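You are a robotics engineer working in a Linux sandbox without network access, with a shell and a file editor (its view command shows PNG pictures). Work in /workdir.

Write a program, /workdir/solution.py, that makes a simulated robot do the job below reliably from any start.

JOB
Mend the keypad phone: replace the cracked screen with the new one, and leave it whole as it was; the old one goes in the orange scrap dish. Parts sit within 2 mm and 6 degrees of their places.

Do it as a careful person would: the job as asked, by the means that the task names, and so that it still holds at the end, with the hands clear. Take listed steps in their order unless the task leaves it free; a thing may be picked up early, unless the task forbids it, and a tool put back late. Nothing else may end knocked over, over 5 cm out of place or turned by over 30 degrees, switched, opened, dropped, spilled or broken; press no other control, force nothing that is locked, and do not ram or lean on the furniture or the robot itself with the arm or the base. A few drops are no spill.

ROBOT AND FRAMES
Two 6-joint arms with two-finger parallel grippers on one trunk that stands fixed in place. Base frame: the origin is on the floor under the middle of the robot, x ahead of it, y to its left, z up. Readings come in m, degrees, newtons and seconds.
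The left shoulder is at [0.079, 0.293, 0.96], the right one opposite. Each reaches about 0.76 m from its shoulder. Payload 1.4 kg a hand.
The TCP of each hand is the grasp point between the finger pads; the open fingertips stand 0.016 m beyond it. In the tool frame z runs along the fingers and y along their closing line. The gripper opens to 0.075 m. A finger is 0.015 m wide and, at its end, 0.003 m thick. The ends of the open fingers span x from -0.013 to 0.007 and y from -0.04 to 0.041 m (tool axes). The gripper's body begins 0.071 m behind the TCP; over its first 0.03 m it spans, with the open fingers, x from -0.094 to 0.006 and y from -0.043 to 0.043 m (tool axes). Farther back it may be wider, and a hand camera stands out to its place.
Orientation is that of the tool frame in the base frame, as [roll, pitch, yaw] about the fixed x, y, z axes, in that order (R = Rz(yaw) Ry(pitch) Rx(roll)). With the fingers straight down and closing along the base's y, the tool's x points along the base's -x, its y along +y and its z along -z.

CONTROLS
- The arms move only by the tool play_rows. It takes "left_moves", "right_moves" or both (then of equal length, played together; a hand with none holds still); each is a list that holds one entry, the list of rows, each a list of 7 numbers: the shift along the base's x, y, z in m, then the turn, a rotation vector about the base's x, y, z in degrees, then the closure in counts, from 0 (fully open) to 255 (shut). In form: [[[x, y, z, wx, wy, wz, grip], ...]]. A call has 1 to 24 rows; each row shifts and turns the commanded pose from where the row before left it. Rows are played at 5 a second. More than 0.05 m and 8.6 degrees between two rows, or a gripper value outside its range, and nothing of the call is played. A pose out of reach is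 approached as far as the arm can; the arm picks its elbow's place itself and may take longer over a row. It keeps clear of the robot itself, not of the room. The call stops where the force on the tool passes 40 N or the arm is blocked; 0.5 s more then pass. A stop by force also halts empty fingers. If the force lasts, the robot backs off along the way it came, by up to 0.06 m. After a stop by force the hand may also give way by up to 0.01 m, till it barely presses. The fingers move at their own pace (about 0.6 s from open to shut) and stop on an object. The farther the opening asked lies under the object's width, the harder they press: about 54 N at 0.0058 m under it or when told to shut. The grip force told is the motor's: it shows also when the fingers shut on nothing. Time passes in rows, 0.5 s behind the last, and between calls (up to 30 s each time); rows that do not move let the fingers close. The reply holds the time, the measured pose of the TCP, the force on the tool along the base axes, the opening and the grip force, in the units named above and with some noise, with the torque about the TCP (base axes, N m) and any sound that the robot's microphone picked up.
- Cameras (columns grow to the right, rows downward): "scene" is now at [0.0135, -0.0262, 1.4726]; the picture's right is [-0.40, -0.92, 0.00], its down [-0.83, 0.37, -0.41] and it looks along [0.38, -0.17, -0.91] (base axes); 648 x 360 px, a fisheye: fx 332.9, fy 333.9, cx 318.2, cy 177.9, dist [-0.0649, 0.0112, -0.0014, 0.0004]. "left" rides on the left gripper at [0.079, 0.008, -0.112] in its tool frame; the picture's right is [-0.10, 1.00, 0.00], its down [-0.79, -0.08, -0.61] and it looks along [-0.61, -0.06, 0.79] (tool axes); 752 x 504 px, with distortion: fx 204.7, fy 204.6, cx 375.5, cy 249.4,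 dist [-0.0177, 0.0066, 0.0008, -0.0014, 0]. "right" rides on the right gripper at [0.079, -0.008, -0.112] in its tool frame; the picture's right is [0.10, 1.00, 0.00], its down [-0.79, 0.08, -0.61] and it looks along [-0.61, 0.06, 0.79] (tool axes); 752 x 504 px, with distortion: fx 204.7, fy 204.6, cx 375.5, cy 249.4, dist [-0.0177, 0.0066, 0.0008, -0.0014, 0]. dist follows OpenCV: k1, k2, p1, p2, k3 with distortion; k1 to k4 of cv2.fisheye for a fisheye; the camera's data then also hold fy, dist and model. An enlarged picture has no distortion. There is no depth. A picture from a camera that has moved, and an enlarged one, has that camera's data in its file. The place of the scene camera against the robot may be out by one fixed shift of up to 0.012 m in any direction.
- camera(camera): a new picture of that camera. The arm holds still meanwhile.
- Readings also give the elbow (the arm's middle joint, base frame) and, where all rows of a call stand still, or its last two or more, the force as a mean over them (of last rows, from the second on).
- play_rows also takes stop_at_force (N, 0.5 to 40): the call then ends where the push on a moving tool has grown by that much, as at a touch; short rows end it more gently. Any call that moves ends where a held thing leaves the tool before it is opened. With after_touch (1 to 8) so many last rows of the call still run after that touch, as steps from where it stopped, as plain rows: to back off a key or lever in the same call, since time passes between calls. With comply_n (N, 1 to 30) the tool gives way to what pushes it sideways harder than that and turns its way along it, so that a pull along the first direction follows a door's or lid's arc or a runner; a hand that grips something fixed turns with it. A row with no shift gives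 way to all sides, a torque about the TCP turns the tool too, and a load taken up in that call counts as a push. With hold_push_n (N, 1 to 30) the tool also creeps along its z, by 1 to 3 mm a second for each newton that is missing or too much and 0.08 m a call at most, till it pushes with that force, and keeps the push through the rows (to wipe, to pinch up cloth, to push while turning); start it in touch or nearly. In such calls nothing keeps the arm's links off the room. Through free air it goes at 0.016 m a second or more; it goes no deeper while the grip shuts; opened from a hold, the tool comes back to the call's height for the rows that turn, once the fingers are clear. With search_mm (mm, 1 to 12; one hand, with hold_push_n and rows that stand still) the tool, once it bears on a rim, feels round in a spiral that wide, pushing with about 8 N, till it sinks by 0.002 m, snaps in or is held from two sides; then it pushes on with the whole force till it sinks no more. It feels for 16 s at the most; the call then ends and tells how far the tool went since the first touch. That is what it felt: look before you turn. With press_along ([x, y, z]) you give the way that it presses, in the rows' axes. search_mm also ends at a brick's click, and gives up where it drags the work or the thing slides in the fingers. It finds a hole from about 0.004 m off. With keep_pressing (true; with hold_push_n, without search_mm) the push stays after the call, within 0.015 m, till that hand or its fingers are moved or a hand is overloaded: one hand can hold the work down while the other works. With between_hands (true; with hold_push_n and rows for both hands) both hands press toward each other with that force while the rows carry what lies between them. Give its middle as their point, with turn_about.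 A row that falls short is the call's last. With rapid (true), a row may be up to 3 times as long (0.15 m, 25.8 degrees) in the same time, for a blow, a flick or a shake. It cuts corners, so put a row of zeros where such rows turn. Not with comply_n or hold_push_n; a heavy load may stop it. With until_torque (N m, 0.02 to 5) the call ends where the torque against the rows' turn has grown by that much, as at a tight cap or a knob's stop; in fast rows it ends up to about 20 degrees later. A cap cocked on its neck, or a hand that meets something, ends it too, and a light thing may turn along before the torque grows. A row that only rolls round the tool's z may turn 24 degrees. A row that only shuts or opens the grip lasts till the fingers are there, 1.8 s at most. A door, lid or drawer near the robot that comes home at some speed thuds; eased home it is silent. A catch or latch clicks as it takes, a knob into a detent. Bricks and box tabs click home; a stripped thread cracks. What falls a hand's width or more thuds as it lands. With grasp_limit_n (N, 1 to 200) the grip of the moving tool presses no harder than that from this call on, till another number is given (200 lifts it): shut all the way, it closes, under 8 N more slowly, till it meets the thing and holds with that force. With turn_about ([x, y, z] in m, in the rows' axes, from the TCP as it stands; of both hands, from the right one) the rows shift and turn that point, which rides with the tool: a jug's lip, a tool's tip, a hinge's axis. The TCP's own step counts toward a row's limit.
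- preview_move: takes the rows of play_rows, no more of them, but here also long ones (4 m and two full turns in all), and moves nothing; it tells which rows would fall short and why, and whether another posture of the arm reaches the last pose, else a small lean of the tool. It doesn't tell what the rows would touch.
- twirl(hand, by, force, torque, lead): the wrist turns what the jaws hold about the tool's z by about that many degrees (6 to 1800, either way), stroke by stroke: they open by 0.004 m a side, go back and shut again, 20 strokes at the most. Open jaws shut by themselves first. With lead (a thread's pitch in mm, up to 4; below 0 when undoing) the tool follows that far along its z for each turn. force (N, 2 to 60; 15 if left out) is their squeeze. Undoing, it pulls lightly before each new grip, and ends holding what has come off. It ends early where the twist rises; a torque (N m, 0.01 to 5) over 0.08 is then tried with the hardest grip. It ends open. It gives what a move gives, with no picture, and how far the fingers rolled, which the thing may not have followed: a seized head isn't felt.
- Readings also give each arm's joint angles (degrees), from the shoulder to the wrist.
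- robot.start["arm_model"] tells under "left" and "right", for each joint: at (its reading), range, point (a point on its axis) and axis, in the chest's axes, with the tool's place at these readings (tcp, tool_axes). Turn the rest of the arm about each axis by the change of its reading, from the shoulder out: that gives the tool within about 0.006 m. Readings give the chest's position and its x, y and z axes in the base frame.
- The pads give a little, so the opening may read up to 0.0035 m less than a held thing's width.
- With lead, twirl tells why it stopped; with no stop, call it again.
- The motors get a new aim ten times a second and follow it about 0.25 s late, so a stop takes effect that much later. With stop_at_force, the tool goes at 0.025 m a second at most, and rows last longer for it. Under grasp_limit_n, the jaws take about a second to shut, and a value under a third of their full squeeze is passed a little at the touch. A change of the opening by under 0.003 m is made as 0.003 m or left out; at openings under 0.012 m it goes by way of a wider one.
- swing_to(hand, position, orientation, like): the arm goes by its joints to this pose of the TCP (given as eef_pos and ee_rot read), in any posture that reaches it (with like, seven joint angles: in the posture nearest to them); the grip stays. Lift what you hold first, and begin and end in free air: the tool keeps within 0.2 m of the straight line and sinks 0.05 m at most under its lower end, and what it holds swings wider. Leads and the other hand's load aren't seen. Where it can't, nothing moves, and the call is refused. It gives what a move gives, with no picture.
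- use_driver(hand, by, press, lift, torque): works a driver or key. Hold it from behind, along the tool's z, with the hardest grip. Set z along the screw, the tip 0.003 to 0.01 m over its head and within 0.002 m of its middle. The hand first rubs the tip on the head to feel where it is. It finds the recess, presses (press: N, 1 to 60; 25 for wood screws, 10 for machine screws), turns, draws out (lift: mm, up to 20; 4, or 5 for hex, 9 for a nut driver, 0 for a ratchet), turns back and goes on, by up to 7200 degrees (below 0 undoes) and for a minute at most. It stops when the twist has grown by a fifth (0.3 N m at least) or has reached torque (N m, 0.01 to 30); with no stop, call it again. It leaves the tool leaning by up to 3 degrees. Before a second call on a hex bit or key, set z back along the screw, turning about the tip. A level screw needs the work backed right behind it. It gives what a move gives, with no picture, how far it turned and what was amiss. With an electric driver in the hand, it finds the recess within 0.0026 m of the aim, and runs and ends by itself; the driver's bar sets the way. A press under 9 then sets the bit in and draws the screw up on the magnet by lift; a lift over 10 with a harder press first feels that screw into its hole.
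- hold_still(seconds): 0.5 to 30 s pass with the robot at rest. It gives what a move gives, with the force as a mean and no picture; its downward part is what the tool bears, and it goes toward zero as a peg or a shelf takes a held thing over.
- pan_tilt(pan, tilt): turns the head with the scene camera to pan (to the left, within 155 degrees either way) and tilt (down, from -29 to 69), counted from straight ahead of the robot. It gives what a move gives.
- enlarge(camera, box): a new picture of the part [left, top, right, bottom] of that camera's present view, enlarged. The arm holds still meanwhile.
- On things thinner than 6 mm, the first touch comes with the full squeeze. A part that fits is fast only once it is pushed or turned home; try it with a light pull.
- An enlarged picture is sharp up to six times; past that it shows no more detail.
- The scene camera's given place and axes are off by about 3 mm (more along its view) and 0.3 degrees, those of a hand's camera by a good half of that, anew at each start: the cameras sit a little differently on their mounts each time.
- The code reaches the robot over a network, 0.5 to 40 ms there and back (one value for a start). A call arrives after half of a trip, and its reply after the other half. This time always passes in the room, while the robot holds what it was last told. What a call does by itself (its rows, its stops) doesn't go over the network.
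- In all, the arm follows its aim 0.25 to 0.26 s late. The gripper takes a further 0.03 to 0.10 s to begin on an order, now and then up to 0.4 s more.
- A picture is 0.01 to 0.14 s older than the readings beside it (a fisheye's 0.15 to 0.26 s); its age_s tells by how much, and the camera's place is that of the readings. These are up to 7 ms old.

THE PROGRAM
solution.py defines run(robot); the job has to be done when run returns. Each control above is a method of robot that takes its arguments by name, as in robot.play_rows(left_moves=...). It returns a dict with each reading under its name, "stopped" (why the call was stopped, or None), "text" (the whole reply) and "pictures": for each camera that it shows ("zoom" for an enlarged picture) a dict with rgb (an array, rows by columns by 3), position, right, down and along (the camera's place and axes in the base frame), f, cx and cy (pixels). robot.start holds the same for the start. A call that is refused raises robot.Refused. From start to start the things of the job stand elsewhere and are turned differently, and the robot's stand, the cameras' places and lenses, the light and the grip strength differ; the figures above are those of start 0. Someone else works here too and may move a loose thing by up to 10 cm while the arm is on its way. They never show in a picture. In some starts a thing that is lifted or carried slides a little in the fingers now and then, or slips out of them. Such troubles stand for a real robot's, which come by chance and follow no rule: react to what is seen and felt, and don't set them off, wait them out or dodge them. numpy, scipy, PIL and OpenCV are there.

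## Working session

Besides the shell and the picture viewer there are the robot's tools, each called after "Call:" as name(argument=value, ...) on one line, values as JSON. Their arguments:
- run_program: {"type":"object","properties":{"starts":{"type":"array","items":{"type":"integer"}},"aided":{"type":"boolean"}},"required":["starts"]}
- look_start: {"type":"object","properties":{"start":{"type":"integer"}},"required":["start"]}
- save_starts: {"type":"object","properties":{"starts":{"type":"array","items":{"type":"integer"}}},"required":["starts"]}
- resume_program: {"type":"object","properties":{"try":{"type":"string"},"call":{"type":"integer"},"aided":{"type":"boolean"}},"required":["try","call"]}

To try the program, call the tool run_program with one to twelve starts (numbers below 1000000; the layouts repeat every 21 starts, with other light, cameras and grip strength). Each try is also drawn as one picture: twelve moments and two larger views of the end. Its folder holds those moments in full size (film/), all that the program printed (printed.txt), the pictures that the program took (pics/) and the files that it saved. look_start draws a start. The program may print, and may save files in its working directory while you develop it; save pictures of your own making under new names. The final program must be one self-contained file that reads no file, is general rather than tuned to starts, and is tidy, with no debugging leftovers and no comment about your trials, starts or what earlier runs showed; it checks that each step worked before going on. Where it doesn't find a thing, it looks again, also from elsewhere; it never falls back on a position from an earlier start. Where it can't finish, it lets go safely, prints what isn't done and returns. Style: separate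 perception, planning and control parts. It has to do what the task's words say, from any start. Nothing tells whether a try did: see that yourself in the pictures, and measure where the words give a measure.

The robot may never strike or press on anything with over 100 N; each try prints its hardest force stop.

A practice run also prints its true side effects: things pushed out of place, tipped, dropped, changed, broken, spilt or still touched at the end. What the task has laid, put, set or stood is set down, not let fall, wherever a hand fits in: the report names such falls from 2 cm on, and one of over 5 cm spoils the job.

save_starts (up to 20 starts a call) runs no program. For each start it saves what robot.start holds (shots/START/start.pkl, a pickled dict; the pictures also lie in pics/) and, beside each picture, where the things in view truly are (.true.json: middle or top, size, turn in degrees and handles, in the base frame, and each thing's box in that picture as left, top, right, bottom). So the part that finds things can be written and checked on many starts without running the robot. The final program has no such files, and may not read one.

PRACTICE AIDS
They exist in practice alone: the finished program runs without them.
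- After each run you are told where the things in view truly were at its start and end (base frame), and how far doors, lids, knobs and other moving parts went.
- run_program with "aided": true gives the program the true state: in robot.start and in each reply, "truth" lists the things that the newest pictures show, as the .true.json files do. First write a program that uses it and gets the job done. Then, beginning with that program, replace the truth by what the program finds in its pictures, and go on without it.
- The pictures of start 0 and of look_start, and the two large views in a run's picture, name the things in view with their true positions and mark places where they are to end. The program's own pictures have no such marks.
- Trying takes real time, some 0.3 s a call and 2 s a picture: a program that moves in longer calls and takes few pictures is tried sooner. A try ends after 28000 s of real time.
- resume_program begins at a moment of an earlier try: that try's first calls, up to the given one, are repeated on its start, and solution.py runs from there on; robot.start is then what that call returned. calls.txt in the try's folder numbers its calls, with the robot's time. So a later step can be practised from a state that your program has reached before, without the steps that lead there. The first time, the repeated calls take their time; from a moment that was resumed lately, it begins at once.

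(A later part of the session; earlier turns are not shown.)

```bash
cd /workdir && cat src/c_perception.py
```

```text
# ======================================================================================
# Perception: fitting shapes to pictures
# ======================================================================================

FIXED = (1e-3,) * 6
LOOSE = (3, 3, 2, 2, 2, 3)


@dataclass(eq=False)
class Thing:
    """A shape at a pose: in the base frame or, while it is held, in the hand's frame."""
    name: str
    shape: Shape
    pose: np.ndarray
    slack: tuple = LOOSE    # how far the pose may be off, along and about its own axes
    held: bool = False
    match: float = 0.0      # the share of its visible edges that the last picture confirmed


class View:
    """An undistorted picture in Lab colours, with the parts that the fingers hide marked."""

    def __init__(self, picture):
        lab = cv2.cvtColor(picture["rgb"].astype(np.float32) / 255, cv2.COLOR_RGB2Lab)
        self.lab = cv2.GaussianBlur(lab, (0, 0), 0.8)
        self.f = picture["f"]
        self.centre = np.array([picture["cx"], picture["cy"]])
        self.clear = np.zeros(lab.shape[:2], np.uint8)
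        self.clear[6:-6, 6:-6] = 1

    def pixels(self, points):
        return self.f * points[..., :2] / np.maximum(points[..., 2:], 1) + self.centre

    def hide(self, points):
        hull = cv2.convexHull(np.round(self.pixels(points)).astype(np.int32))
        cv2.fillConvexPoly(self.clear, hull, 0)

    def shows(self, points):
        size = np.array(self.clear.shape[::-1])
        column, row = np.clip(self.pixels(points), 0, size - 1).astype(int).T
        return (self.clear[row, column] > 0) & (points[:, 2] > 20)

    def from_above(self, image, T, half, cell):
        """The image as it falls on the xy plane of T (camera frame), `half` cells to each side."""
        lens = np.array([[self.f, 0, self.centre[0]], [0, self.f, self.centre[1]], [0, 0, 1]])
        corner = apply(T, (-half * cell, -half * cell, 0))
        mapping = lens @ np.column_stack([T[:3, 0] * cell, T[:3, 1] * cell, corner])
        return cv2.warpPerspective(image, mapping, (2 * half + 1,) * 2,
                                   flags=cv2.INTER_LINEAR | cv2.WARP_INVERSE_MAP)


def camera_pose(picture):
    axes = np.column_stack([picture["right"], picture["down"], picture["along"]])
    return pose(Rotation.from_matrix(axes).as_matrix(), 1000 * np.array(picture["position"]))


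def hidden_by(shape, T, points, margin):
    """Which of the points (camera frame) lie behind the solids of a shape at T."""
    local = apply(inverse(T), points)[:, None]
    rays = unit(inverse(T)[:3, 3] - local)
    rays[np.abs(rays) < 1e-9] = 1e-9
    low = (shape.solids[:, :, 0] - margin - local) / rays
    high = (shape.solids[:, :, 1] + margin - local) / rays
    enter, leave = np.minimum(low, high).max(axis=2), np.maximum(low, high).min(axis=2)
    return (leave > np.maximum(enter, 1.2 if margin > 0 else 0)).any(axis=1)


def edge_points(shape, T, counts):
    """Evenly spread points of the edges that the shape does not hide itself, and their edges."""
    edge = np.repeat(np.arange(len(counts)), counts)
    share = np.concatenate([(np.arange(n) + 0.5) / n for n in counts])
    points = shape.start[edge] + share[:, None] * (shape.end - shape.start)[edge]
    facing = np.sign(((points - inverse(T)[:3, 3]) * shape.inward[edge]).sum(axis=1))
    keep = ~hidden_by(shape, T, apply(T, points), -0.35) & (facing * shape.facing[edge] >= 0)
    return points[keep], edge[keep]


def rise(change, hint):
    """How strongly a change of colour runs the way of the hint; without a hint any way counts."""
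    along = np.maximum((change * hint).sum(axis=-1), 0)
    return np.where(hint.any(axis=-1), along, np.linalg.norm(change, axis=-1))


class Trace:
    """The steps of colour that a picture has across the visible edges of one shape."""

    def __init__(self, view, shape, T, others, reach):
        self.view, self.reach = view, reach
        spans = view.pixels(apply(T, shape.end)) - view.pixels(apply(T, shape.start))
        counts = np.clip(np.linalg.norm(spans, axis=1) / 9, 1, 60).astype(int)
        points, edge = edge_points(shape, T, counts)
        keep = view.shows(apply(T, points))
        for other, where in others:
            keep &= ~hidden_by(other, where, apply(T, points), 0.4)
        self.points, edge = points[keep], edge[keep]
        self.crosswise = np.abs(shape.inward[edge, 0]) > 0.5
        if not keep.any():
            return
        self.base = view.pixels(apply(T, self.points))
        along = unit(spans[edge])
        across = along[:, ::-1] * (-1, 1)
        inside = view.pixels(apply(T, self.points + 0.1 * shape.inward[edge])) - self.base
        self.across = across * np.sign((inside * across).sum(axis=1, keepdims=True))

        steps = np.arange(-reach - 2, reach + 2.01, 0.5)
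        line = self.base[:, None] + steps[None, :, None] * self.across[:, None]
        profile = np.mean([cv2.remap(view.lab, (line + k * along[:, None]).astype(np.float32), None,
                                     cv2.INTER_LINEAR, borderMode=cv2.BORDER_REPLICATE)
                           for k in (-3, -1.5, 0, 1.5, 3)], axis=0)
        strength = rise(profile[:, 2:] - profile[:, :-2], shape.hint[edge][:, None])
        before, here, after = strength[:, :-2], strength[:, 1:-1], strength[:, 2:]
        peak = (here >= before) & (here > after) & (here > 1.0)
        vertex = steps[2:-2] + 0.25 * (before - after) / np.minimum(before - 2 * here + after, -1e-6)
        self.places, self.strength = np.where(peak, vertex, 0), np.where(peak, here, 0)

    def compare(self, T):
        """With the shape at T: each point's miss in pixels, its weight, and its pixels per mm."""
        points = apply(T, self.points)
        place = ((self.view.pixels(points) - self.base) * self.across).sum(axis=1)
        misses = self.places - place[:, None]
        merit = self.strength * np.exp(-0.5 * (misses / (self.reach / 1.5)) ** 2)
        best = np.arange(len(points)), merit.argmax(axis=1)
        weight = np.minimum(self.strength[best] / 4, 1) / (1 + (misses[best] / (self.reach / 5)) ** 2)
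        depthwise = -(self.across * points[:, :2]).sum(axis=1) / points[:, 2]
        slope = np.column_stack([self.across, depthwise]) * self.view.f / points[:, 2:]
        return misses[best], weight, slope

    def match(self, T):
        """The share of the points that lie on an edge; lengthwise and crosswise edges count alike."""
        miss, weight, _ = self.compare(T)
        hit = (weight > 0) / (1 + (miss / 1.35) ** 4)
        shares = [(hit[group].sum() + 0.5) / (group.sum() + 2) for group in (self.crosswise, ~self.crosswise)]
        return float(np.sqrt(np.prod(shares)))


def adjust(view, shape, guess, slack, others, reaches=(14, 9, 6, 4, 3)):
    """The pose near a guess at which a shape fits the picture best, and its match (camera frame)."""
    T, stiffness = guess, 1 / np.square(slack)
    for reach in reaches:
        trace = Trace(view, shape, T, others, reach)
        if not len(trace.points):
            return T, 0.0
        for _ in range(4):
            miss, weight, slope = trace.compare(T)
            slope = slope @ T[:3, :3]
            rows = np.hstack([slope, np.radians(np.cross(trace.points, slope))])
            weighted = rows.T * weight / (0.5 * reach) ** 2
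            pull = weighted @ miss - stiffness * offset_from(guess, T)
            T = T @ twist(np.linalg.solve(weighted @ rows + np.diag(stiffness), pull))
    return T, trace.match(T)


def adjust_thoroughly(view, shape, guess, slack, others):
    """Adjust from several poses: edges that lie close together are easily taken for each other."""
    def best_of(trials):
        fits = [best] + [adjust(view, shape, T, slack, others, (6, 4, 3)) for T in trials]
        return max(fits, key=lambda fit: fit[1] - 0.03 * np.linalg.norm(offset_from(guess, fit[0]) / slack))

    best = adjust(view, shape, guess, slack, others)
    ray = unit(best[0][:3, 3])
    best = best_of([guess] + [flat(*size * ray) @ best[0] for size in (-1.5, 1.5)])
    if best[1] < 0.87:
        across = 1.3 * unit(np.cross(ray, best[0][:3, 1]))
        best = best_of([flat(*shift * across) @ best[0] @ twist((0, 0, 0, 0, pitch * 100 / shape.radius, 0))
                        for shift, pitch in itertools.product(range(-2, 3), repeat=2) if abs(shift * pitch) < 3])
    return best


def candidates(view, camera, shape, guess, span, cell, turns=(0,), lifts=(0,), count=1):
    """The likeliest poses of a shape that is slid, turned and lifted about a guess."""
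    reach, border = int(span / cell), int(shape.radius / cell) + 2
    size = 2 * reach + 1
    per_cell = view.f * cell / np.linalg.norm(guess[:3, 3] - camera[:3, 3])
    image = cv2.GaussianBlur(view.lab, (0, 0), 0.6 * per_cell)
    counts = np.ceil(np.linalg.norm(shape.end - shape.start, axis=1) / 9).astype(int)
    found = []
    for lift, turn in itertools.product(lifts, turns):
        trial = guess @ flat(z=lift, yaw=turn)
        T = inverse(camera) @ trial
        points, edges = edge_points(shape, T, counts)
        total = np.zeros((size, size), np.float32)
        for height in np.unique(points[:, 2]):
            plane = (T @ flat(z=height), reach + border, cell)
            top = view.from_above(image, *plane)
            unseen = cv2.erode(view.from_above(view.clear, *plane), None) == 0
            slopes = [cv2.Sobel(top, -1, *order, scale=1 / 8) for order in ((1, 0), (0, 1))]
            for edge in np.unique(edges[points[:, 2] == height]):
                change = cv2.addWeighted(slopes[0], shape.inward[edge, 0], slopes[1], shape.inward[edge, 1], 0)
                hint = shape.hint[edge].astype(np.float32)
                score = np.maximum(change @ hint, 0) if hint.any() else np.linalg.norm(change, axis=2)
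                score /= score + 2
                score[unseen] = 0.3
                for x, y in np.round(points[edges == edge, :2] / cell).astype(int) + border:
                    total += score[y:y + size, x:x + size]
        for _ in range(count):
            _, best, _, (x, y) = cv2.minMaxLoc(total)
            found.append((best / max(len(points), 1), trial @ flat((x - reach) * cell, (y - reach) * cell)))
            cv2.circle(total, (x, y), int(10 / cell), 0, -1)
    distinct = []
    for _, T in sorted(found, key=lambda item: -item[0]):
        if len(distinct) < count and not any(within(offset_from(other, T), (8, 8, 60, 90, 90, 15)) for other in distinct):
            distinct.append(T)
    return distinct
```

```bash
cd /workdir && cat src/d_bench.py src/e_planning.py
```

```text
# ======================================================================================
# Perception: what lies where on the bench
# ======================================================================================

SEEN = 0.6          # the share of a thing's edges that a picture has to confirm
REST_HEIGHTS = (0, 4, 8, 14, 31)    # table, mat or dish, the vise's plate, the mat's blocks, the phone
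MAP_HALF, MAP_CELL = 130, 2.0


def box_around(points, lens, smallest):
    """The part of a camera's picture that covers points given in its frame."""
    slope = np.hypot(points[:, 0], points[:, 1]) / np.maximum(points[:, 2], 1)
    spread = np.arctan(slope) if lens["model"] == "fisheye" else slope
    pixels = lens["f"] * unit(points[:, :2]) * np.c_[spread] + (lens["cx"], lens["cy"])
    size = np.array(lens["rgb"].shape[1::-1])
    low, high = np.clip([pixels.min(axis=0), pixels.max(axis=0)], 0, size - 1)
    half = np.minimum(np.maximum((high - low) / 2, smallest / 2), size / 2 - 1)
    middle = np.clip((low + high) / 2, half, size - 1 - half)
    return [int(value) for value in np.r_[middle - half, middle + half]]


def square(T, span):
    return apply(T, list(itertools.product((-span, span), (-span, span), (0,))))


class Shot:
    """One picture, with the pose of what carried the camera and the camera's mount on it."""

    def __init__(self, view, carrier, mount=np.eye(4)):
        self.view, self.carrier, self.mount = view, carrier, mount

    @property
    def camera(self):
        return self.carrier @ self.mount

    def camera_for(self, thing):
        """The camera's pose in the frame in which the thing's pose is given."""
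        return self.mount if thing.held else self.camera

    def seen(self, thing):
        return inverse(self.camera_for(thing)) @ thing.pose

    def fit(self, thing, others=()):
        """A copy of the thing at the pose that fits the picture; the others may hide parts of it."""
        hiding = [(other.shape, self.seen(other)) for other in others]
        T, match = adjust(self.view, thing.shape, self.seen(thing), thing.slack, hiding)
        return replace(thing, pose=self.camera_for(thing) @ T, match=match)

    def find(self, thing, span, cell, turns, lifts, count=3, others=()):
        """Fitted copies of a thing at its pose and at the likeliest poses around, the best first."""
        trials = candidates(self.view, self.camera_for(thing), thing.shape, thing.pose, span, cell, turns, lifts, count)
        fits = [self.fit(replace(thing, pose=T), others) for T in [thing.pose] + trials]
        return sorted(fits, key=lambda fit: -fit.match)


class Cameras:
    def __init__(self, robot):
        self.robot, self.lenses = robot, dict(robot.start["pictures"])

    def turn_head(self, pan, tilt):
        self.robot.pan_tilt(pan=pan, tilt=tilt)
        self.lenses["scene"] = self.robot.camera(camera="scene")["pictures"]["scene"]

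    def from_head(self, points):
        lens = self.lenses["scene"]
        box = box_around(apply(inverse(camera_pose(lens)), points), lens, 100)
        picture = self.robot.enlarge(camera="scene", box=box)["pictures"]["zoom"]
        return Shot(View(picture), camera_pose(picture))

    def from_hand(self, arm, points, hide_hand=True):
        box = box_around(apply(inverse(arm.hand @ arm.mount), points), self.lenses[arm.side], 120)
        view = View(self.robot.enlarge(camera=arm.side, box=box)["pictures"]["zoom"])
        for hull in hand_hulls(arm.opening) if hide_hand else ():
            view.hide(apply(inverse(arm.mount), hull))
        return Shot(view, arm.hand, arm.mount)


def is_cracked(shot, screen):
    """Cracks show as fine bright lines in the otherwise smooth glass."""
    plane = (shot.seen(screen) @ flat(z=4), 50, 0.25)
    glass = shot.view.from_above(shot.view.lab[..., 0].copy(), *plane)
    lines = (glass - cv2.medianBlur(cv2.GaussianBlur(glass, (0, 0), 2), 5)) > 4
    return lines[shot.view.from_above(shot.view.clear, *plane) > 0].mean() > 0.02


def open_table(shot, vise, half, cell):
    """A map, about the vise, of the bare table top: smooth ground that borders on the vise."""
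    plane = (inverse(shot.camera) @ vise, half, cell)
    top = cv2.GaussianBlur(shot.view.from_above(shot.view.lab, *plane), (0, 0), 1.0)
    slope = np.linalg.norm([cv2.Sobel(top, -1, *order, scale=1 / 8) for order in ((1, 0), (0, 1))], axis=(0, 3))
    smooth = (slope < 1.8) & (shot.view.from_above(shot.view.clear, *plane) > 0)
    labels = cv2.connectedComponents(smooth.astype(np.uint8), connectivity=4)[1]
    y, x = np.abs(np.mgrid[-half:half + 1, -half:half + 1]) * cell
    beyond_vise = np.maximum(x - VISE.solids[0, 0, 1], y - VISE.solids[0, 1, 1])
    around = labels[(beyond_vise > 8) & (beyond_vise < 25) & smooth]
    table = (labels == np.bincount(around).argmax()).astype(np.uint8)
    return cv2.morphologyEx(table, cv2.MORPH_CLOSE, np.ones((5, 5), np.uint8))


class Lost(Exception):
    """A thing is not where it was expected."""

    def __init__(self, name):
        super().__init__(f"the {name} is not where it was expected")
        self.name = name


class Bench:
    """What is known about the things; every look brings it up to date."""

    WORK_AREA = flat(480, 50, 750)
    HEAD_POSES = ((10, 58), (-20, 55), (35, 55), (0, 40))

    def __init__(self, robot):
        self.cameras = Cameras(robot)
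        self.vise, self.table, self.things = None, None, {}
        self.seated = ["cracked screen", "frame", "cover"]
        self.seats = {name: part.seat for name, part in PARTS.items()}

    def phone(self, without=None):
        """The vise with all that sits in it."""
        shape = VISE.joined(BOARD, (0, 0, 0))
        for name in self.seated:
            if name != without:
                shape = shape.joined(PARTS[name].shape, PARTS[name].seat[:3, 3])
        return Thing("phone", shape, self.vise, (8, 8, 8, 4, 4, 4))

    def survey(self):
        """Find the phone, the mat, the dish and the new screen with the head's camera."""
        wanted = [Thing("mat", MAT, None), Thing("dish", DISH, None), Thing("new screen", SCREEN, None)]
        for head in self.HEAD_POSES:
            self.cameras.turn_head(*head)
            shot = self.cameras.from_head(square(self.WORK_AREA if self.vise is None else self.vise, 300))
            if self.vise is None and not self.find_phone(shot):
                continue
            wanted = [thing for thing in wanted if not self.scan(shot, replace(thing, pose=self.vise), 290, 1.5)]
            if not wanted:
                return
        raise Lost("phone" if self.vise is None else wanted[0].name)

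    def find_phone(self, shot):
        guess = Thing("phone", VISE.joined(COVER, PARTS["cover"].seat[:3, 3]), self.WORK_AREA, (9, 9, 30, .3, .3, 9))
        for turns, lifts in ((range(-6, 7, 6), (-25, 0, 25)), (range(-42, 43, 6), range(-100, 101, 25))):
            phone = shot.find(guess, 280, 2, turns, lifts)[0]
            if phone.match > SEEN:
                phone = self.cameras.from_head(square(phone.pose, 90)).find(phone, 10, 1, (0,), (-10, 0, 10), 1)[0]
                self.vise = levelled(phone.pose)
                self.table = open_table(shot, self.vise, MAP_HALF, MAP_CELL)
                for name in self.seated:
                    self.things[name] = Thing(name, PARTS[name].shape, self.vise @ PARTS[name].seat)
                return True
        return False

    def scan(self, shot, thing, span, cell):
        """Search a wide picture for a thing that lies flat; tells whether it is there."""
        guess = replace(thing, pose=flat(*thing.pose[:2, 3], self.vise[2, 3], yaw_of(thing.pose)),
                        slack=(9, 9, 2, 1, 1, 9))
        step = int(np.clip(300 / thing.shape.radius, 3, 9))
        half_turn = 180 if thing.name in ("frame", "cover") else 90
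        lifts = REST_HEIGHTS if thing.name in PARTS else (0,)
        twins = [other for other in self.things.values() if other.shape is thing.shape and other.name != thing.name]
        for fit in shot.find(guess, span, cell, range(-half_turn, half_turn, step), lifts, 4):
            if fit.match > SEEN and all(np.linalg.norm(offset_from(twin.pose, fit.pose)[:2]) > 20 for twin in twins):
                self.things[thing.name] = replace(fit, slack=LOOSE)
                return True
        return False

    def calibrate(self, arm):
        """Measure, against a plain background, where the hand's camera sits over the fingertips."""
        mounts = []
        for opening in (60, 46, 32):
            arm.jaws(opening)
            fingers = Thing("fingers", finger_shape(arm.opening), np.eye(4), (2, 2, 2, .2, .2, .2), held=True)
            corners = itertools.product((-3, 25), (-45, 45), (-5, 45))
            fit = self.cameras.from_hand(arm, apply(arm.hand, list(corners)), hide_hand=False).fit(fingers)
            if fit.match > 0.5:
                mounts.append(offset_from(arm.mount, inverse(fit.pose) @ arm.mount))
        if not mounts:
            raise Lost("fingers")
        arm.mount = arm.mount @ twist(np.median(mounts, axis=0))

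    def follow(self, shot, name):
        """Bring the pose of a held part up to date."""
        part = self.things[name]
        fit = shot.fit(part)
        if fit.match < min(part.match - 0.1, 0.8) or fit.match < SEEN:
            fit = shot.find(part, 20, 0.7, (0,), (-3, 0), 2)[0]
        if fit.match < 0.4:
            raise Lost(name)
        self.things[name] = fit
        return [fit]

    def sight_load(self, arm, name):
        points = apply(arm.hand @ self.things[name].pose, self.things[name].shape.corners * 1.3)
        self.follow(self.cameras.from_hand(arm, points), name)

    def sight_phone(self, arm, held=None, span=0, close_up=None):
        """Look at the phone, which tells where the hand truly is, and at what the hand holds."""
        points = apply(self.vise, VISE.corners) if close_up is None else square(close_up, 36)
        if held:
            points = np.r_[points, apply(arm.hand @ self.things[held].pose, self.things[held].shape.corners)]
        shot = self.cameras.from_hand(arm, square(self.vise, 75 + span) if span > 20 else points)
        others = self.follow(shot, held) if held else []
        fit = shot.fit(self.phone(), others)
        if span or fit.match < SEEN:
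            span = max(span, 12)
            fit = shot.find(self.phone(), span, 1.0 + span / 60, np.array([-.2, 0, .2]) * span,
                            np.array([-.4, -.2, 0, .2, .4]) * span, 3, others)[0]
        if fit.match < 0.45:
            raise Lost("phone")
        arm.correct(self.vise @ inverse(fit.pose) @ arm.hand)
        shot.carrier = arm.hand
        return shot

    def sight_seat(self, arm, name):
        """Look closely at a held part over its seat."""
        part = PARTS[name]
        self.sight_phone(arm, name, close_up=self.vise @ part.seat if part.shape is SCREEN else None)

    def learn_seat(self, arm, name):
        """Note where a gripped part is seen to sit, so that the same errors of sight cancel out later."""
        self.sight_seat(arm, name)
        self.seats[name] = inverse(self.vise) @ arm.hand @ self.things[name].pose
        log("learnt", name, offset_from(PARTS[name].seat, self.seats[name]), self.things[name].match)

    def take_as_seated(self, arm, name):
        """Check that a part lies flat in its seat and, if so, count it to the phone."""
        seat = self.vise @ PARTS[name].seat
        part = replace(self.things[name], pose=seat)
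        shot = self.cameras.from_hand(arm, apply(self.vise, VISE.corners))
        phone = shot.find(self.phone(), 12, 1.2, (0,), (-3, 0, 3), 2, [part])[0]
        arm.correct(self.vise @ inverse(phone.pose) @ arm.hand)
        shot.carrier = arm.hand
        self.things[name] = shot.find(part, 8, 1, (0,), (0, 3), 2)[0]
        log("seated", name, phone.match, self.things[name].match, offset_from(seat, self.things[name].pose))
        if self.things[name].match > 0.5 and within(offset_from(seat, self.things[name].pose), (1.5, 1.2, 2.0, 2.5, 2, 1.5)):
            self.seated.append(name)
        return name in self.seated

    def in_dish(self, name):
        return within(offset_from(self.things["dish"].pose @ DISH_FLOOR, self.things[name].pose)[:3], (24, 20, 7))

    def sight(self, arm, name, held=None, span=14):
        """Look closely at a thing near its known place."""
        thing = self.things[name]
        if name in self.seated:
            shot = self.sight_phone(arm, held, span, thing.pose if thing.shape is SCREEN and not span else None)
            fit = shot.fit(replace(thing, pose=self.vise @ PARTS[name].seat, slack=(.5, .5, .1, .1, .1, .5)))
        else:
            points = square(thing.pose, thing.shape.radius + span)
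            shot = self.cameras.from_hand(arm, np.r_[points, square(arm.hand, 30)])
            others = self.follow(shot, held) if held else []
            fit = shot.fit(thing, others)
            if span or fit.match < SEEN:
                fit = shot.find(thing, max(span, 8), 1, (-5, 0, 5), np.linspace(-0.8, 0.8, 7) * max(span, 8), 3, others)[0]
            if fit.match < 0.5 or name == "new screen" and is_cracked(shot, fit):
                raise Lost(name)
        self.things[name] = replace(fit, slack=LOOSE)
        return shot



# ======================================================================================
# Planning: grips, heights and places
# ======================================================================================

STEEPEST = 30       # the most that the fingers may lean toward the robot
CLEARANCE = 9       # over the phone's top, for all that is carried


def leaning(lean):
    return twist((0, 0, 0, 0, -lean, 0))


def elbow_at(chain, hand):
    """How far an arm's elbow is bent at a pose; 0 if that is out of reach or at a joint's limit."""
    angles, miss = chain.solve(hand, chain.zero)
    return angles[2] if miss < 0.5 and np.all((angles > chain.low + 5) & (angles < chain.high - 5)) else 0


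def least_bend(chain, places, lean):
    return min(elbow_at(chain, raised(place, height) @ leaning(lean)) for place in places for height in (0, 25))


def best_lean(chain, places):
    """The smallest lean that keeps the elbow well bent at all places: a stretched arm trembles."""
    for lean in range(4, STEEPEST, 2):
        if least_bend(chain, places, lean) > 72:
            return lean
    return STEEPEST


def reaches(chain, places):
    return least_bend(chain, places, best_lean(chain, places)) > 42


def grip_on(part, lean):
    """The hand's pose in the frame of a part."""
    return flat(part.heel, 0, np.mean(part.bite)) @ leaning(lean)


def with_lean(chain, place):
    """The hand's pose at a place, leaning as far as the arm needs it to."""
    return place @ leaning(best_lean(chain, [place]))


def carrying_height(bench):
    return bench.vise[2, 3] + bench.phone().shape.corners[:, 2].max() + CLEARANCE


def free_places(bench, name, yaws):
    """Places on the bare table with room for a part and the fingers, the handiest first."""
    free = bench.table.copy()
    for thing in bench.things.values():
        if thing.name != name and not thing.held:
            cells = apply(inverse(bench.vise) @ thing.pose, thing.shape.corners)[:, :2] / MAP_CELL + MAP_HALF
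            cv2.fillConvexPoly(free, cv2.convexHull(np.round(cells).astype(np.int32)), 0)
    room = cv2.distanceTransform(np.pad(free[1:-1, 1:-1], 1), cv2.DIST_L2, 3) * MAP_CELL
    length, width = PARTS[name].shape.solids[0, :2, 1]
    points = [(x, y, 0) for x in np.linspace(-length, length, 9) for y in (-width, 0, width)]
    points += [(x, y, 0) for x in (-5, 15) for y in (-width - 10, width + 10)]
    places = []
    for x, y, yaw in itertools.product(range(-180, 61, 6), range(-180, 181, 6), yaws):
        place = flat(x, y, 0, yaw)
        column, row = np.clip(apply(place, points)[:, :2] / MAP_CELL + MAP_HALF, 0, 2 * MAP_HALF).astype(int).T
        margin = room[row, column].min()
        if margin > 3:
            places.append((min(margin, 16) - 0.06 * np.hypot(x, y) - 0.01 * abs(yaw), bench.vise @ place))
    return [place for _, place in sorted(places, key=lambda item: -item[0])]


def spot_in_dish(chain, dish):
    """The handiest pose for a screen in the dish's frame, or None if the arm reaches none."""
    spots = [DISH_FLOOR @ flat(yaw=side + turn) for side in (0, 90, 180, 270) for turn in (-15, 0, 15)]
    spots = [spot for spot in spots if abs(yaw_of(dish @ spot)) < 75 and reaches(chain, [dish @ spot])]
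    return max(spots, key=lambda spot: least_bend(chain, [dish @ spot], STEEPEST), default=None)
```

```bash
cd /workdir && cat src/f_control.py
```

```text
# ======================================================================================
# Control: one soft arm
# ======================================================================================

# The hand's frame: x ahead, z up along the fingers, the origin midway between the fingertips' heels.
HAND_IN_TOOL = pose(np.diag([-1.0, 1, -1]), (5.5, 0, 15.5))
WIDEST = 75.0


def tool_pose(reply, side):
    rotation = Rotation.from_euler("xyz", reply[f"{side}_ee_rot"], degrees=True).as_matrix()
    return pose(rotation, 1000 * np.array(reply[f"{side}_eef_pos"]))


class Chain:
    """The kinematics of an arm."""

    def __init__(self, start, side):
        model = start["arm_model"][side]
        chest = pose(np.array(start["chest axes"]).T, 1000 * np.array(start["chest position"]))
        self.used = np.linalg.norm(model["axis"], axis=1) > 0.5
        self.zero = np.array(model["at"])[self.used]
        self.low, self.high = np.array(model["range"])[self.used].T
        self.points = apply(chest, 1000 * np.array(model["point"])[self.used])
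        self.axes = unit(np.array(model["axis"])[self.used] @ chest[:3, :3].T)
        tool = chest @ pose(np.array(model["tool_axes"]).T, 1000 * np.array(model["tcp"]))
        self.home = pose(Rotation.from_matrix(tool[:3, :3]).as_matrix(), tool[:3, 3]) @ HAND_IN_TOOL
        self.shift = np.zeros(3)

    def forward(self, angles, tip=np.eye(4)):
        """The pose of a frame that rides with the hand, and its motion per degree of each joint."""
        T, points, axes = np.eye(4), [], []
        for axis, point, angle in zip(self.axes, self.points, angles - self.zero):
            points.append(apply(T, point))
            axes.append(T[:3, :3] @ axis)
            rotation = rotation_by(axis * angle)
            T = T @ pose(rotation, point - rotation @ point)
        T = T @ self.home @ tip
        jacobian = np.hstack([np.radians(np.cross(axes, T[:3, 3] - points)), axes]).T
        return pose(T[:3, :3], T[:3, 3] + self.shift), jacobian

    def solve(self, goal, angles):
        """The joint angles that bring the hand nearest to a pose, and by how much they miss it."""
        weights = np.array([1, 1, 1, 3, 3, 3])
        for _ in range(50):
            T, jacobian = self.forward(angles)
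            miss, jacobian = difference(goal, T) * weights, jacobian * weights[:, None]
            if np.linalg.norm(miss) < 0.005:
                break
            step = np.linalg.solve(jacobian.T @ jacobian + 0.02 * np.eye(6), jacobian.T @ miss)
            angles = np.clip(angles + np.clip(step, -15, 15), self.low, self.high)
        return angles, np.linalg.norm(miss)


class Friction:
    """Learns by how much each joint's aim must lead it: a steady part and one with the motion."""

    def __init__(self):
        self.lead = np.column_stack([np.zeros(6), (0.27, 0.33, 0.15, 0.15, 0.25, 0.12)])
        self.doubt = np.tile(np.diag([0.3, 0.08]) ** 2, (6, 1, 1))

    def ahead(self, way):
        return self.lead[:, 0] + self.lead[:, 1] * way

    def forget(self):
        self.doubt[:, 0, 0] += 0.5

    def learn(self, way, lead, travel):
        scatter = np.array([0.08, 0.16, 0.4, 0.3, 0.1, 0.1]) * (1 + min(travel, 10) / 10)
        self.doubt[:, 0, 0] += (0.1 * scatter) ** 2 + 0.002 * travel
        for joint in np.flatnonzero(way):
            row = np.array([1, way[joint]])
            spread = self.doubt[joint] @ row
            gain = spread / (row @ spread + scatter[joint] ** 2)
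            self.lead[joint] += gain * np.clip(lead[joint] - row @ self.lead[joint], -1, 1)
            self.doubt[joint] -= np.outer(gain, spread)


class Interrupted(Exception):
    """The robot ended a move early."""


class Arm:
    """Moves a hand by its joints, making up for their offsets, play, friction and softness."""

    PLAY = np.array([0.13, 0, 0, 0, 0.05, 0.03])
    SCATTER = np.array([0.05, 0.07, 0.13, 0.12, 0.07, 0.06])
    STIFFNESS = np.radians([80e3, 80e3, 80e3, 30e3, 20e3, 20e3]) * np.radians(1)
    DOUBT = np.array([2, 2, 2, 2, 2, 2, 6, 6, 6]) ** 2     # of the joints' offsets and the base's shift

    def __init__(self, robot, side):
        self.robot, self.side = robot, side
        self.chain, self.friction = Chain(robot.start, side), Friction()
        hand = tool_pose(robot.start, side) @ HAND_IN_TOOL
        self.mount = inverse(hand) @ camera_pose(robot.start["pictures"][side])
        self.offset, self.play = np.zeros(6), np.zeros(6)
        self.motors = self.chain.zero
        self.read(robot.start)
        self.aim, self.unsent = self.motors, np.zeros(6)
        self.grip, self.heard = 255 * max(0.0, 1 - self.opening / WIDEST), ""

    @property
    def angles(self):
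        return self.motors - self.play + self.offset

    @property
    def hand(self):
        return self.chain.forward(self.angles)[0]

    def read(self, reply):
        angles = np.array(reply[f"{self.side}_joint angles"])[self.chain.used]
        motors, _ = self.chain.solve(flat(*self.chain.shift) @ tool_pose(reply, self.side) @ HAND_IN_TOOL, angles)
        self.play = np.clip(self.play + motors - self.motors, -self.PLAY, self.PLAY)
        self.motors, self.opening = motors, 1000 * reply[f"{self.side}_opening"]

    def correct(self, hand):
        """Take the pose at which a picture shows the hand as the true one."""
        for _ in range(4):
            T, jacobian = self.chain.forward(self.angles)
            effect = np.hstack([jacobian, np.eye(6, 3)])
            spread = effect * self.DOUBT
            change = spread.T @ np.linalg.solve(spread @ effect.T, difference(hand, T))
            self.offset, self.chain.shift = self.offset + change[:6], self.chain.shift + change[6:]

    def error(self, goal, tip):
        return offset_from(goal, self.hand @ tip)

    def rows_to(self, aims):
        """Rows that lead through the aims. The robot takes them in steps of 0.1 mm and 0.01 degrees."""
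        tools = [self.chain.forward(aim, inverse(HAND_IN_TOOL))[0] for aim in [self.aim, *aims]]
        rows = []
        for before, after in zip(tools, tools[1:]):
            motion = difference(after, before)
            count = 1 + int(max(np.linalg.norm(motion[:3]) / 45, np.linalg.norm(motion[3:]) / 8))
            for _ in range(count):
                due = self.unsent + motion / count
                step = np.r_[due[:3].round(1), due[3:].round(2)]
                self.unsent = due - step
                rows.append([*(step[:3] / 1000).tolist(), *step[3:].tolist(), float(self.grip)])
        return rows

    def play_aims(self, aims, **options):
        """Command the joint angles one after the other, as a rule in one row each."""
        rows = self.rows_to(aims)
        for first in range(0, len(rows), 24):
            reply = self.robot.play_rows(**{f"{self.side}_moves": [rows[first:first + 24]]}, **options)
            self.read(reply)
            self.heard += str(reply.get("heard", ""))
            if reply["stopped"] or "out of reach" in reply["text"]:
                self.aim = self.slack_aim()
                self.friction.forget()
                raise Interrupted(reply["stopped"] or "out of reach")
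        self.aim = aims[-1]

    def glide(self, path, lead, way, speed):
        """Follow a path of joint angles, given by its share from 0 to 1, and come to a soft stop."""
        def aim(share):
            return path(share) - self.offset + lead - 0.2 * way * (1 - share)

        motion = difference(self.chain.forward(aim(1))[0], self.chain.forward(aim(0))[0])
        seconds = max(np.linalg.norm(motion[:3]) / speed, np.linalg.norm(motion[3:]) / 30)
        times = np.linspace(0, 1, max(7, int(9 * seconds) + 2))[1:]
        self.play_aims([aim(1 - (1 - t) ** 3 * (1 + 3 * t)) for t in times])

    def move(self, goal, speed=100):
        """Take the hand to a pose in a straight line."""
        start, origin = self.angles, self.hand
        motion = difference(goal, origin)
        knots = [start]
        for share in np.linspace(0, 1, int(np.linalg.norm(motion) / 20) + 2)[1:]:
            angles, miss = self.chain.solve(moved(origin, motion * share), knots[-1])
            if miss > 2:
                raise Interrupted("out of reach")
            knots.append(angles)
        knots = np.array(knots)
        way = np.sign(np.round(knots[-1] - knots[-2], 1))
        shares = np.linspace(0, 1, len(knots))
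        self.glide(lambda share: np.array([np.interp(share, shares, joint) for joint in knots.T]),
                   self.friction.ahead(way), way, speed)
        self.friction.learn(way, self.aim - self.motors + self.play, np.abs(knots[-1] - start).max())

    def correction(self, goal, tip, tolerance):
        """A small change of only those joints that gain more than their scatter costs."""
        T, jacobian = self.chain.forward(self.angles, tip)
        weights = np.kron(np.eye(2), goal[:3, :3].T) / np.reshape(tolerance, (6, 1))
        miss, jacobian = weights @ difference(goal, T), weights @ jacobian
        options = []
        for chosen in map(np.array, itertools.product((0, 1), repeat=6)):
            used = jacobian * chosen
            change = np.linalg.solve(used.T @ used + 0.02 * np.eye(6), used.T @ miss)
            cost = np.sum((miss - used @ change) ** 2) + 0.5 * np.sum((used * self.SCATTER) ** 2)
            options.append((cost if chosen.any() else np.inf, change))
        return min(options, key=lambda option: option[0])[1]

    def nudge(self, goal, tip, tolerance):
        change = self.correction(goal, tip, tolerance)
        start, way = self.angles, np.sign(change)
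        self.glide(lambda share: start + share * change, self.friction.ahead(way), way, 30)
        self.friction.learn(way, self.aim - self.motors + self.play, np.abs(change).max())

    def creep(self, goal, tip, tolerance):
        """Go so slowly that the arm's own tremor lets a part find its way into its place."""
        change = self.correction(goal, tip, tolerance)
        start = self.angles - self.offset + self.friction.ahead(np.clip(change / 0.2, -1, 1))
        self.play_aims([start + share * change for share in np.linspace(0, 1, 24)])

    def settle(self, goal, tip, tolerance, tries=4):
        """Nudge, by the motors' readings, until a frame of the hand is at its goal."""
        for _ in range(tries):
            self.nudge(goal, tip, tolerance)
            if within(self.error(goal, tip), tolerance):
                break

    def bearing(self, goal, tip, force):
        """The aim with which a frame of the hand, held up at its goal, pushes down with a force."""
        angles = self.chain.solve(goal @ inverse(tip), self.angles)[0]
        downward = -self.chain.forward(angles, tip)[1][2]
        way = np.tanh(downward) * np.sign(force)
        return angles - self.offset + self.friction.ahead(way) + force * downward / self.STIFFNESS

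    def shift_aim(self, aim, speed=25):
        motion = difference(self.chain.forward(aim)[0], self.chain.forward(self.aim)[0])
        rows = 2 + int(5 * np.linalg.norm(motion) / speed)
        self.play_aims(np.linspace(self.aim, aim, rows + 1)[1:])

    def slack_aim(self):
        """The aim at which the joints rest where they are, without any pull."""
        return self.motors - self.play + self.friction.ahead(0)

    def relax(self):
        self.shift_aim(self.slack_aim(), 60)

    def jaws(self, opening, force=200):
        self.grip = 255 * float(np.clip(1 - opening / WIDEST, 0, 1))
        self.play_aims([self.aim], grasp_limit_n=force)
```

```bash
cd /workdir && cat src/g_skills.py src/h_job.py
```

```text
# ======================================================================================
# Control: what a hand can do
# ======================================================================================


class Missed(Exception):
    """A step did not have its effect."""


class Hand:
    """Picks, carries, sets down and inserts parts with one arm, guided by its camera."""

    RESTS = {"left": flat(250, 360, 1015), "right": flat(250, -300, 1015)}

    def __init__(self, robot, side, bench):
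        self.arm, self.bench, self.held = Arm(robot, side), bench, None
        self.at_work = self.calibrated = False

    @property
    def load(self):
        """The pose of the held part in the hand's frame."""
        return self.bench.things[self.held].pose

    # ---- getting about

    def rise(self, height):
        if self.arm.hand[2, 3] < height - 3:
            self.arm.move(raised(self.arm.hand, height - self.arm.hand[2, 3]), 60)

    def retract(self):
        if self.at_work:
            self.rise(carrying_height(self.bench) + 25)
        self.arm.move(self.RESTS[self.arm.side], 200)
        self.at_work = False

    def come_in(self, place):
        """Come in high over a place and learn from the phone where the hand truly is."""
        self.arm.move(with_lean(self.arm.chain, flat(*place[:2, 3], self.bench.vise[2, 3] + 100)), 200)
        self.bench.sight_phone(self.arm, span=40)
        self.at_work = True

    def travel(self, goal):
        """Take the hand to a pose, by a way that clears the things on the bench."""
        arm, height = self.arm, carrying_height(self.bench)
        if self.held:
            lowest = apply(goal @ self.load, PARTS[self.held].shape.corners)[:, 2].min()
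            height += max(goal[2, 3] - lowest, 0)
        else:
            height += 10
        if not within(difference(goal, arm.hand), (12, 12, np.inf, 10, 10, 10)):
            self.rise(height)
            if goal[2, 3] < height - 3:
                arm.move(raised(goal, height - goal[2, 3]))
        arm.move(goal)

    def align(self, goal, tip, tolerance):
        if not within(self.arm.error(goal, tip), tolerance):
            self.arm.settle(goal, tip, tolerance)

    def calibrate(self):
        self.travel(with_lean(self.arm.chain, self.bench.things["mat"].pose @ flat(-80, 10, 45)))
        self.bench.sight(self.arm, "mat")
        self.bench.calibrate(self.arm)
        self.calibrated = True

    # ---- taking a part

    def approach(self, name, onward):
        """Hover over a part. Returns the grip on it that also suits the places where it is to go."""
        arm, bench = self.arm, self.bench
        for _ in range(3):
            grip = grip_on(PARTS[name], best_lean(arm.chain, [bench.things[name].pose, *onward]))
            self.travel(raised(bench.things[name].pose @ grip, 28))
            bench.sight(arm, name)
            if within(arm.error(raised(bench.things[name].pose, 28), inverse(grip)), 12):
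                break
        return grip

    def pick(self, name, onward):
        arm, bench, part = self.arm, self.bench, PARTS[name]
        in_pocket = part.shape is SCREEN and name in bench.seated
        by_touch = in_pocket or not self.calibrated
        gape = part.width + (3 if in_pocket else 9)
        over = flat(z=part.shape.solids[0, 2, 1] - np.mean(part.bite) + 3)
        arm.jaws(gape)
        grip = self.approach(name, onward)
        tip = inverse(grip)
        for _ in range(5):
            arm.move(bench.things[name].pose @ over @ grip, 40)
            bench.sight(arm, name, span=0)
            goal = bench.things[name].pose
            if by_touch:
                self.align(goal @ over, tip, (1.5, 0.6, 1.5, 0.7, 2, 1.5))
                arm.creep(goal, tip, (1, 0.3, 0.6, 0.7, 2, 1.5))
                arm.shift_aim(arm.bearing(goal, tip, 1.5))
            else:
                self.align(goal, tip, (1.5, 1.2, 0.5, 0.7, 2, 1.5))
                arm.relax()
            before = arm.error(goal, tip)
            arm.jaws(0, part.squeeze)
            bite = offset_from(goal, arm.hand)[2] if self.calibrated else np.mean(part.bite)
            log("grip", name, arm.opening, bite, before, arm.error(goal, tip))
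            if self.feels(name) and part.bite[0] < bite < part.bite[1]:
                return self.lift(name)
            arm.jaws(gape)
        raise Missed(f"the jaws got no good grip on the {name}")

    def feels(self, name):
        return -2.5 < self.arm.opening - PARTS[name].width < 0.7

    def lift(self, name):
        """Pull ever harder until the gripped part comes up."""
        arm, bench, start = self.arm, self.bench, self.arm.hand
        x, _, z, _, pitch, _ = offset_from(start, bench.things[name].pose)
        bench.things[name] = replace(bench.things[name], pose=twist((x, 0, z, 0, pitch, 0)), held=True, match=1.0)
        self.held = name
        if name in bench.seated:
            bench.seated.remove(name)
            if PARTS[name].snaps:
                bench.learn_seat(arm, name)
        for force in (0.1, 2, 4, 7, 11, 16):
            arm.shift_aim(arm.bearing(raised(start, 14), np.eye(4), -force))
            if arm.hand[2, 3] > start[2, 3] + 8:
                return bench.sight_load(arm, name)
        raise Missed(f"the {name} does not come up")

    # ---- putting it down

    def forget_load(self):
        """Note the held part as lying where the hand last had it."""
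        self.bench.things[self.held] = replace(self.bench.things[self.held], pose=self.arm.hand @ self.load, held=False)
        self.held = None

    def let_go(self):
        arm, name = self.arm, self.held
        arm.relax()
        self.forget_load()
        arm.jaws(PARTS[name].width + 7)
        arm.move(raised(arm.hand, 22), 40)
        self.bench.sight(arm, name, span=8)

    def hold_over(self, place, height):
        self.travel(raised(place, height) @ inverse(self.load))

    def set_down(self, place):
        """Lower the held part until something bears it, and let go."""
        arm, name = self.arm, self.held
        self.hold_over(place, 12)
        self.bench.sight_load(arm, name)
        self.align(raised(place, 8), self.load, (2, 2, 4, 1.5, 1.5, 2))
        arm.creep(place, self.load, (1, 1, 1, 1, 1, 1))
        for depth in (0, 5, 10):
            arm.shift_aim(arm.bearing(raised(place, -depth), self.load, 2.5))
            error = arm.error(place, self.load)
            log("touch", name, error)
            if error[2] > 9:
                raise Missed(f"something is in the way of the {name}")
            if error[2] > -depth - 2.5:
                return self.let_go()
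        raise Missed(f"nothing bears the {name}")

    def put_on(self, holder, spot, height):
        """Set the held part down on a spot of the mat or the dish, after a fresh look at that."""
        things = self.bench.things
        self.hold_over(things[holder].pose @ spot, height)
        self.bench.sight(self.arm, holder, self.held)
        self.set_down(things[holder].pose @ spot)

    # ---- putting it into the phone

    def line_up(self, name, goal):
        """Look and correct until the held part hangs exactly at a pose over its seat."""
        tolerance = (0.5, 0.4, 2, 0.7, 0.7, 0.35)
        for _ in range(4):
            self.bench.sight_seat(self.arm, name)
            if within(self.arm.error(goal, self.load), tolerance):
                return
            self.arm.settle(goal, self.load, tolerance)

    def sink_in(self, name, seat):
        """Lower the part onto its seat with next to no force; tells whether it went in."""
        arm, part = self.arm, PARTS[name]
        for depth in (0.7, 1.5):
            arm.creep(raised(seat, -depth), self.load, (0.3, 0.3, 0.6, 0.8, 0.8, 0.4))
            self.bench.sight_seat(arm, name)
            error = arm.error(seat, self.load)
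            held_up = max(part.entry - inverse(self.load)[2, 3], 0) if part.shape is SCREEN else 0
            log("sink", name, error, offset_from(np.eye(4), self.load)[[0, 2, 4]], self.bench.things[name].match)
            if within(error, (0.6, 0.6, max(1.1, held_up + 0.4), 2, 2, 1.2)):
                return True
        return False

    def press_home(self, name, seat):
        arm = self.arm
        arm.heard = ""
        for force in (4, 8, 11, 14, 17, 20, 23):
            arm.shift_aim(arm.bearing(seat, self.load, force), 20)
            e0, keep = arm.error(seat, self.load), (arm.offset.copy(), arm.chain.shift.copy())
            self.bench.sight_seat(arm, name)
            log("press", force, e0, arm.error(seat, self.load), offset_from(np.eye(4), self.load)[[0, 2, 4]], arm.heard)
            arm.offset, arm.chain.shift = keep
            if "snap" in arm.heard or "click" in arm.heard:
                return True
        arm.relax()
        return False

    def insert(self):
        arm, bench, name = self.arm, self.bench, self.held
        part, seat = PARTS[name], bench.vise @ bench.seats[name]
        over = raised(seat, part.entry + 3)
        self.hold_over(seat, carrying_height(bench) - seat[2, 3])
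        bench.sight_phone(arm, name, span=12)
        for _ in range(6):
            arm.move(over @ inverse(self.load), 30)
            self.line_up(name, over)
            if self.sink_in(name, seat) and (not part.snaps or self.press_home(name, seat)):
                break
            arm.relax()
            arm.move(raised(arm.hand, 4), 20)
        else:
            raise Missed(f"the {name} does not go in")
        arm.relax()
        bench.sight_seat(arm, name)
        log("home", arm.error(seat, self.load))
        self.let_go()
        if not bench.take_as_seated(arm, name):
            raise Missed(f"the {name} does not lie flat in its place")


# ======================================================================================
# The job
# ======================================================================================

TROUBLES = (Interrupted, Missed, Lost)


class Job:
    def __init__(self, robot):
        self.bench = Bench(robot)
        self.left, self.right = Hand(robot, "left", self.bench), Hand(robot, "right", self.bench)
        self.hand = self.left
        self.steps = [
            ("find the things", None, self.survey),
            ("check the hand's camera", None, self.calibrate),
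            ("take off the cover", "cover", lambda: self.park("cover")),
            ("take off the frame", "frame", self.rest_frame),
            ("put the cracked screen in the dish", "cracked screen", self.scrap_screen),
            ("put in the new screen", "new screen", lambda: self.put_back("new screen")),
            ("press the frame back on", "frame", lambda: self.put_back("frame")),
            ("press the cover back on", "cover", lambda: self.put_back("cover")),
        ]

    def survey(self):
        self.left.retract()
        self.right.retract()
        self.bench.survey()

    def calibrate(self):
        self.use(self.left, self.bench.vise).calibrate()

    def use(self, hand, place):
        """Bring a hand to the bench, with the other one out of its way."""
        if hand is not self.hand:
            self.hand.retract()
        self.hand = hand
        if not hand.at_work:
            hand.come_in(place)
        return hand

    def take(self, hand, name, onward):
        if self.use(hand, self.bench.things[name].pose).held is None:
            hand.pick(name, onward)
        return hand

    def park(self, name, hands=None):
        """Lay a part on the bare table, in reach of the hands."""
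        chains = [hand.arm.chain for hand in hands or [self.hand]]
        places = free_places(self.bench, name, (0, -45, -90))
        place = next((place for place in places[:400] if all(reaches(chain, [place]) for chain in chains)), None)
        if place is None:
            raise Missed(f"there is no room for the {name}")
        self.take(self.hand, name, [place]).set_down(place)

    def rest_frame(self):
        place = self.bench.things["mat"].pose @ FRAME_REST
        if reaches(self.left.arm.chain, [place]):
            self.take(self.left, "frame", [place]).put_on("mat", FRAME_REST, 20)
        else:
            self.park("frame")

    def scrap_screen(self):
        """Where the dish is too far for the left hand, the screen changes hands by way of the table."""
        name, things = "cracked screen", self.bench.things
        hand, spot = self.left, spot_in_dish(self.left.arm.chain, things["dish"].pose)
        if spot is None or self.right.held:
            hand, spot = self.right, spot_in_dish(self.right.arm.chain, things["dish"].pose)
            if spot is None:
                raise Missed("the dish is out of reach")
            if not hand.held and (self.left.held or name in self.bench.seated
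                                  or not reaches(hand.arm.chain, [things[name].pose])):
                self.use(self.left, self.bench.vise)
                self.park(name, [self.left, self.right])
        self.take(hand, name, [things["dish"].pose @ spot]).put_on("dish", spot, 35)
        if not self.bench.in_dish(name):
            raise Missed("the cracked screen does not lie in the dish")

    def put_back(self, name):
        self.take(self.left, name, [self.bench.vise @ PARTS[name].seat]).insert()

    def views_of(self, thing):
        """Wide pictures of a thing's surroundings, from ever new places."""
        bench, hand = self.bench, self.hand
        area = flat(*thing.pose[:2, 3], bench.vise[2, 3])
        if hand.at_work:
            if not hand.held:
                hand.rise(bench.vise[2, 3] + 100)
            yield bench.cameras.from_hand(hand.arm, square(area, 130)), 130
        if not hand.held:
            hand.retract()
        for head in bench.HEAD_POSES[:2]:
            bench.cameras.turn_head(*head)
            yield bench.cameras.from_head(square(area, 160)), 150
        yield bench.cameras.from_head(square(bench.vise, 300)), 290

    def look_for(self, name):
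        if not any(self.bench.scan(shot, self.bench.things[name], span, 1.5)
                   for shot, span in self.views_of(self.bench.things[name])):
            raise Lost(name)

    def recover(self, part, trouble):
        """Get clear after a mishap and find out how things lie now."""
        hand, bench = self.hand, self.bench
        missing = {trouble.name} & set(bench.things) if isinstance(trouble, Lost) else set()
        hand.arm.relax()
        if hand.held and not hand.feels(hand.held):
            missing.add(hand.held)
            hand.forget_load()
            hand.arm.jaws(PARTS[part].width + 9)
        if hand.at_work:
            hand.rise(carrying_height(bench))
        for name in missing - {hand.held}:
            self.look_for(name)

    def attempt(self, part, step):
        trouble = None
        for _ in range(2):
            try:
                if trouble:
                    self.recover(part, trouble)
                step()
                return True
            except TROUBLES as error:
                trouble = error
                print(f"Trouble: {error}.")
        return False

    def finish(self):
        """Put down what a hand still holds, and take the hands away."""
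        if self.hand.held:
            self.attempt(self.hand.held, lambda: self.hand.held and self.park(self.hand.held))
        self.attempt(None, self.hand.retract)

    def run(self):
        todo = list(self.steps)
        while todo and self.attempt(*todo[0][1:]):
            todo.pop(0)
        self.finish()
        print("Not done: " + "; ".join(step[0] for step in todo) + "." if todo else "The phone is mended.")


def run(robot):
    Job(robot).run()
```

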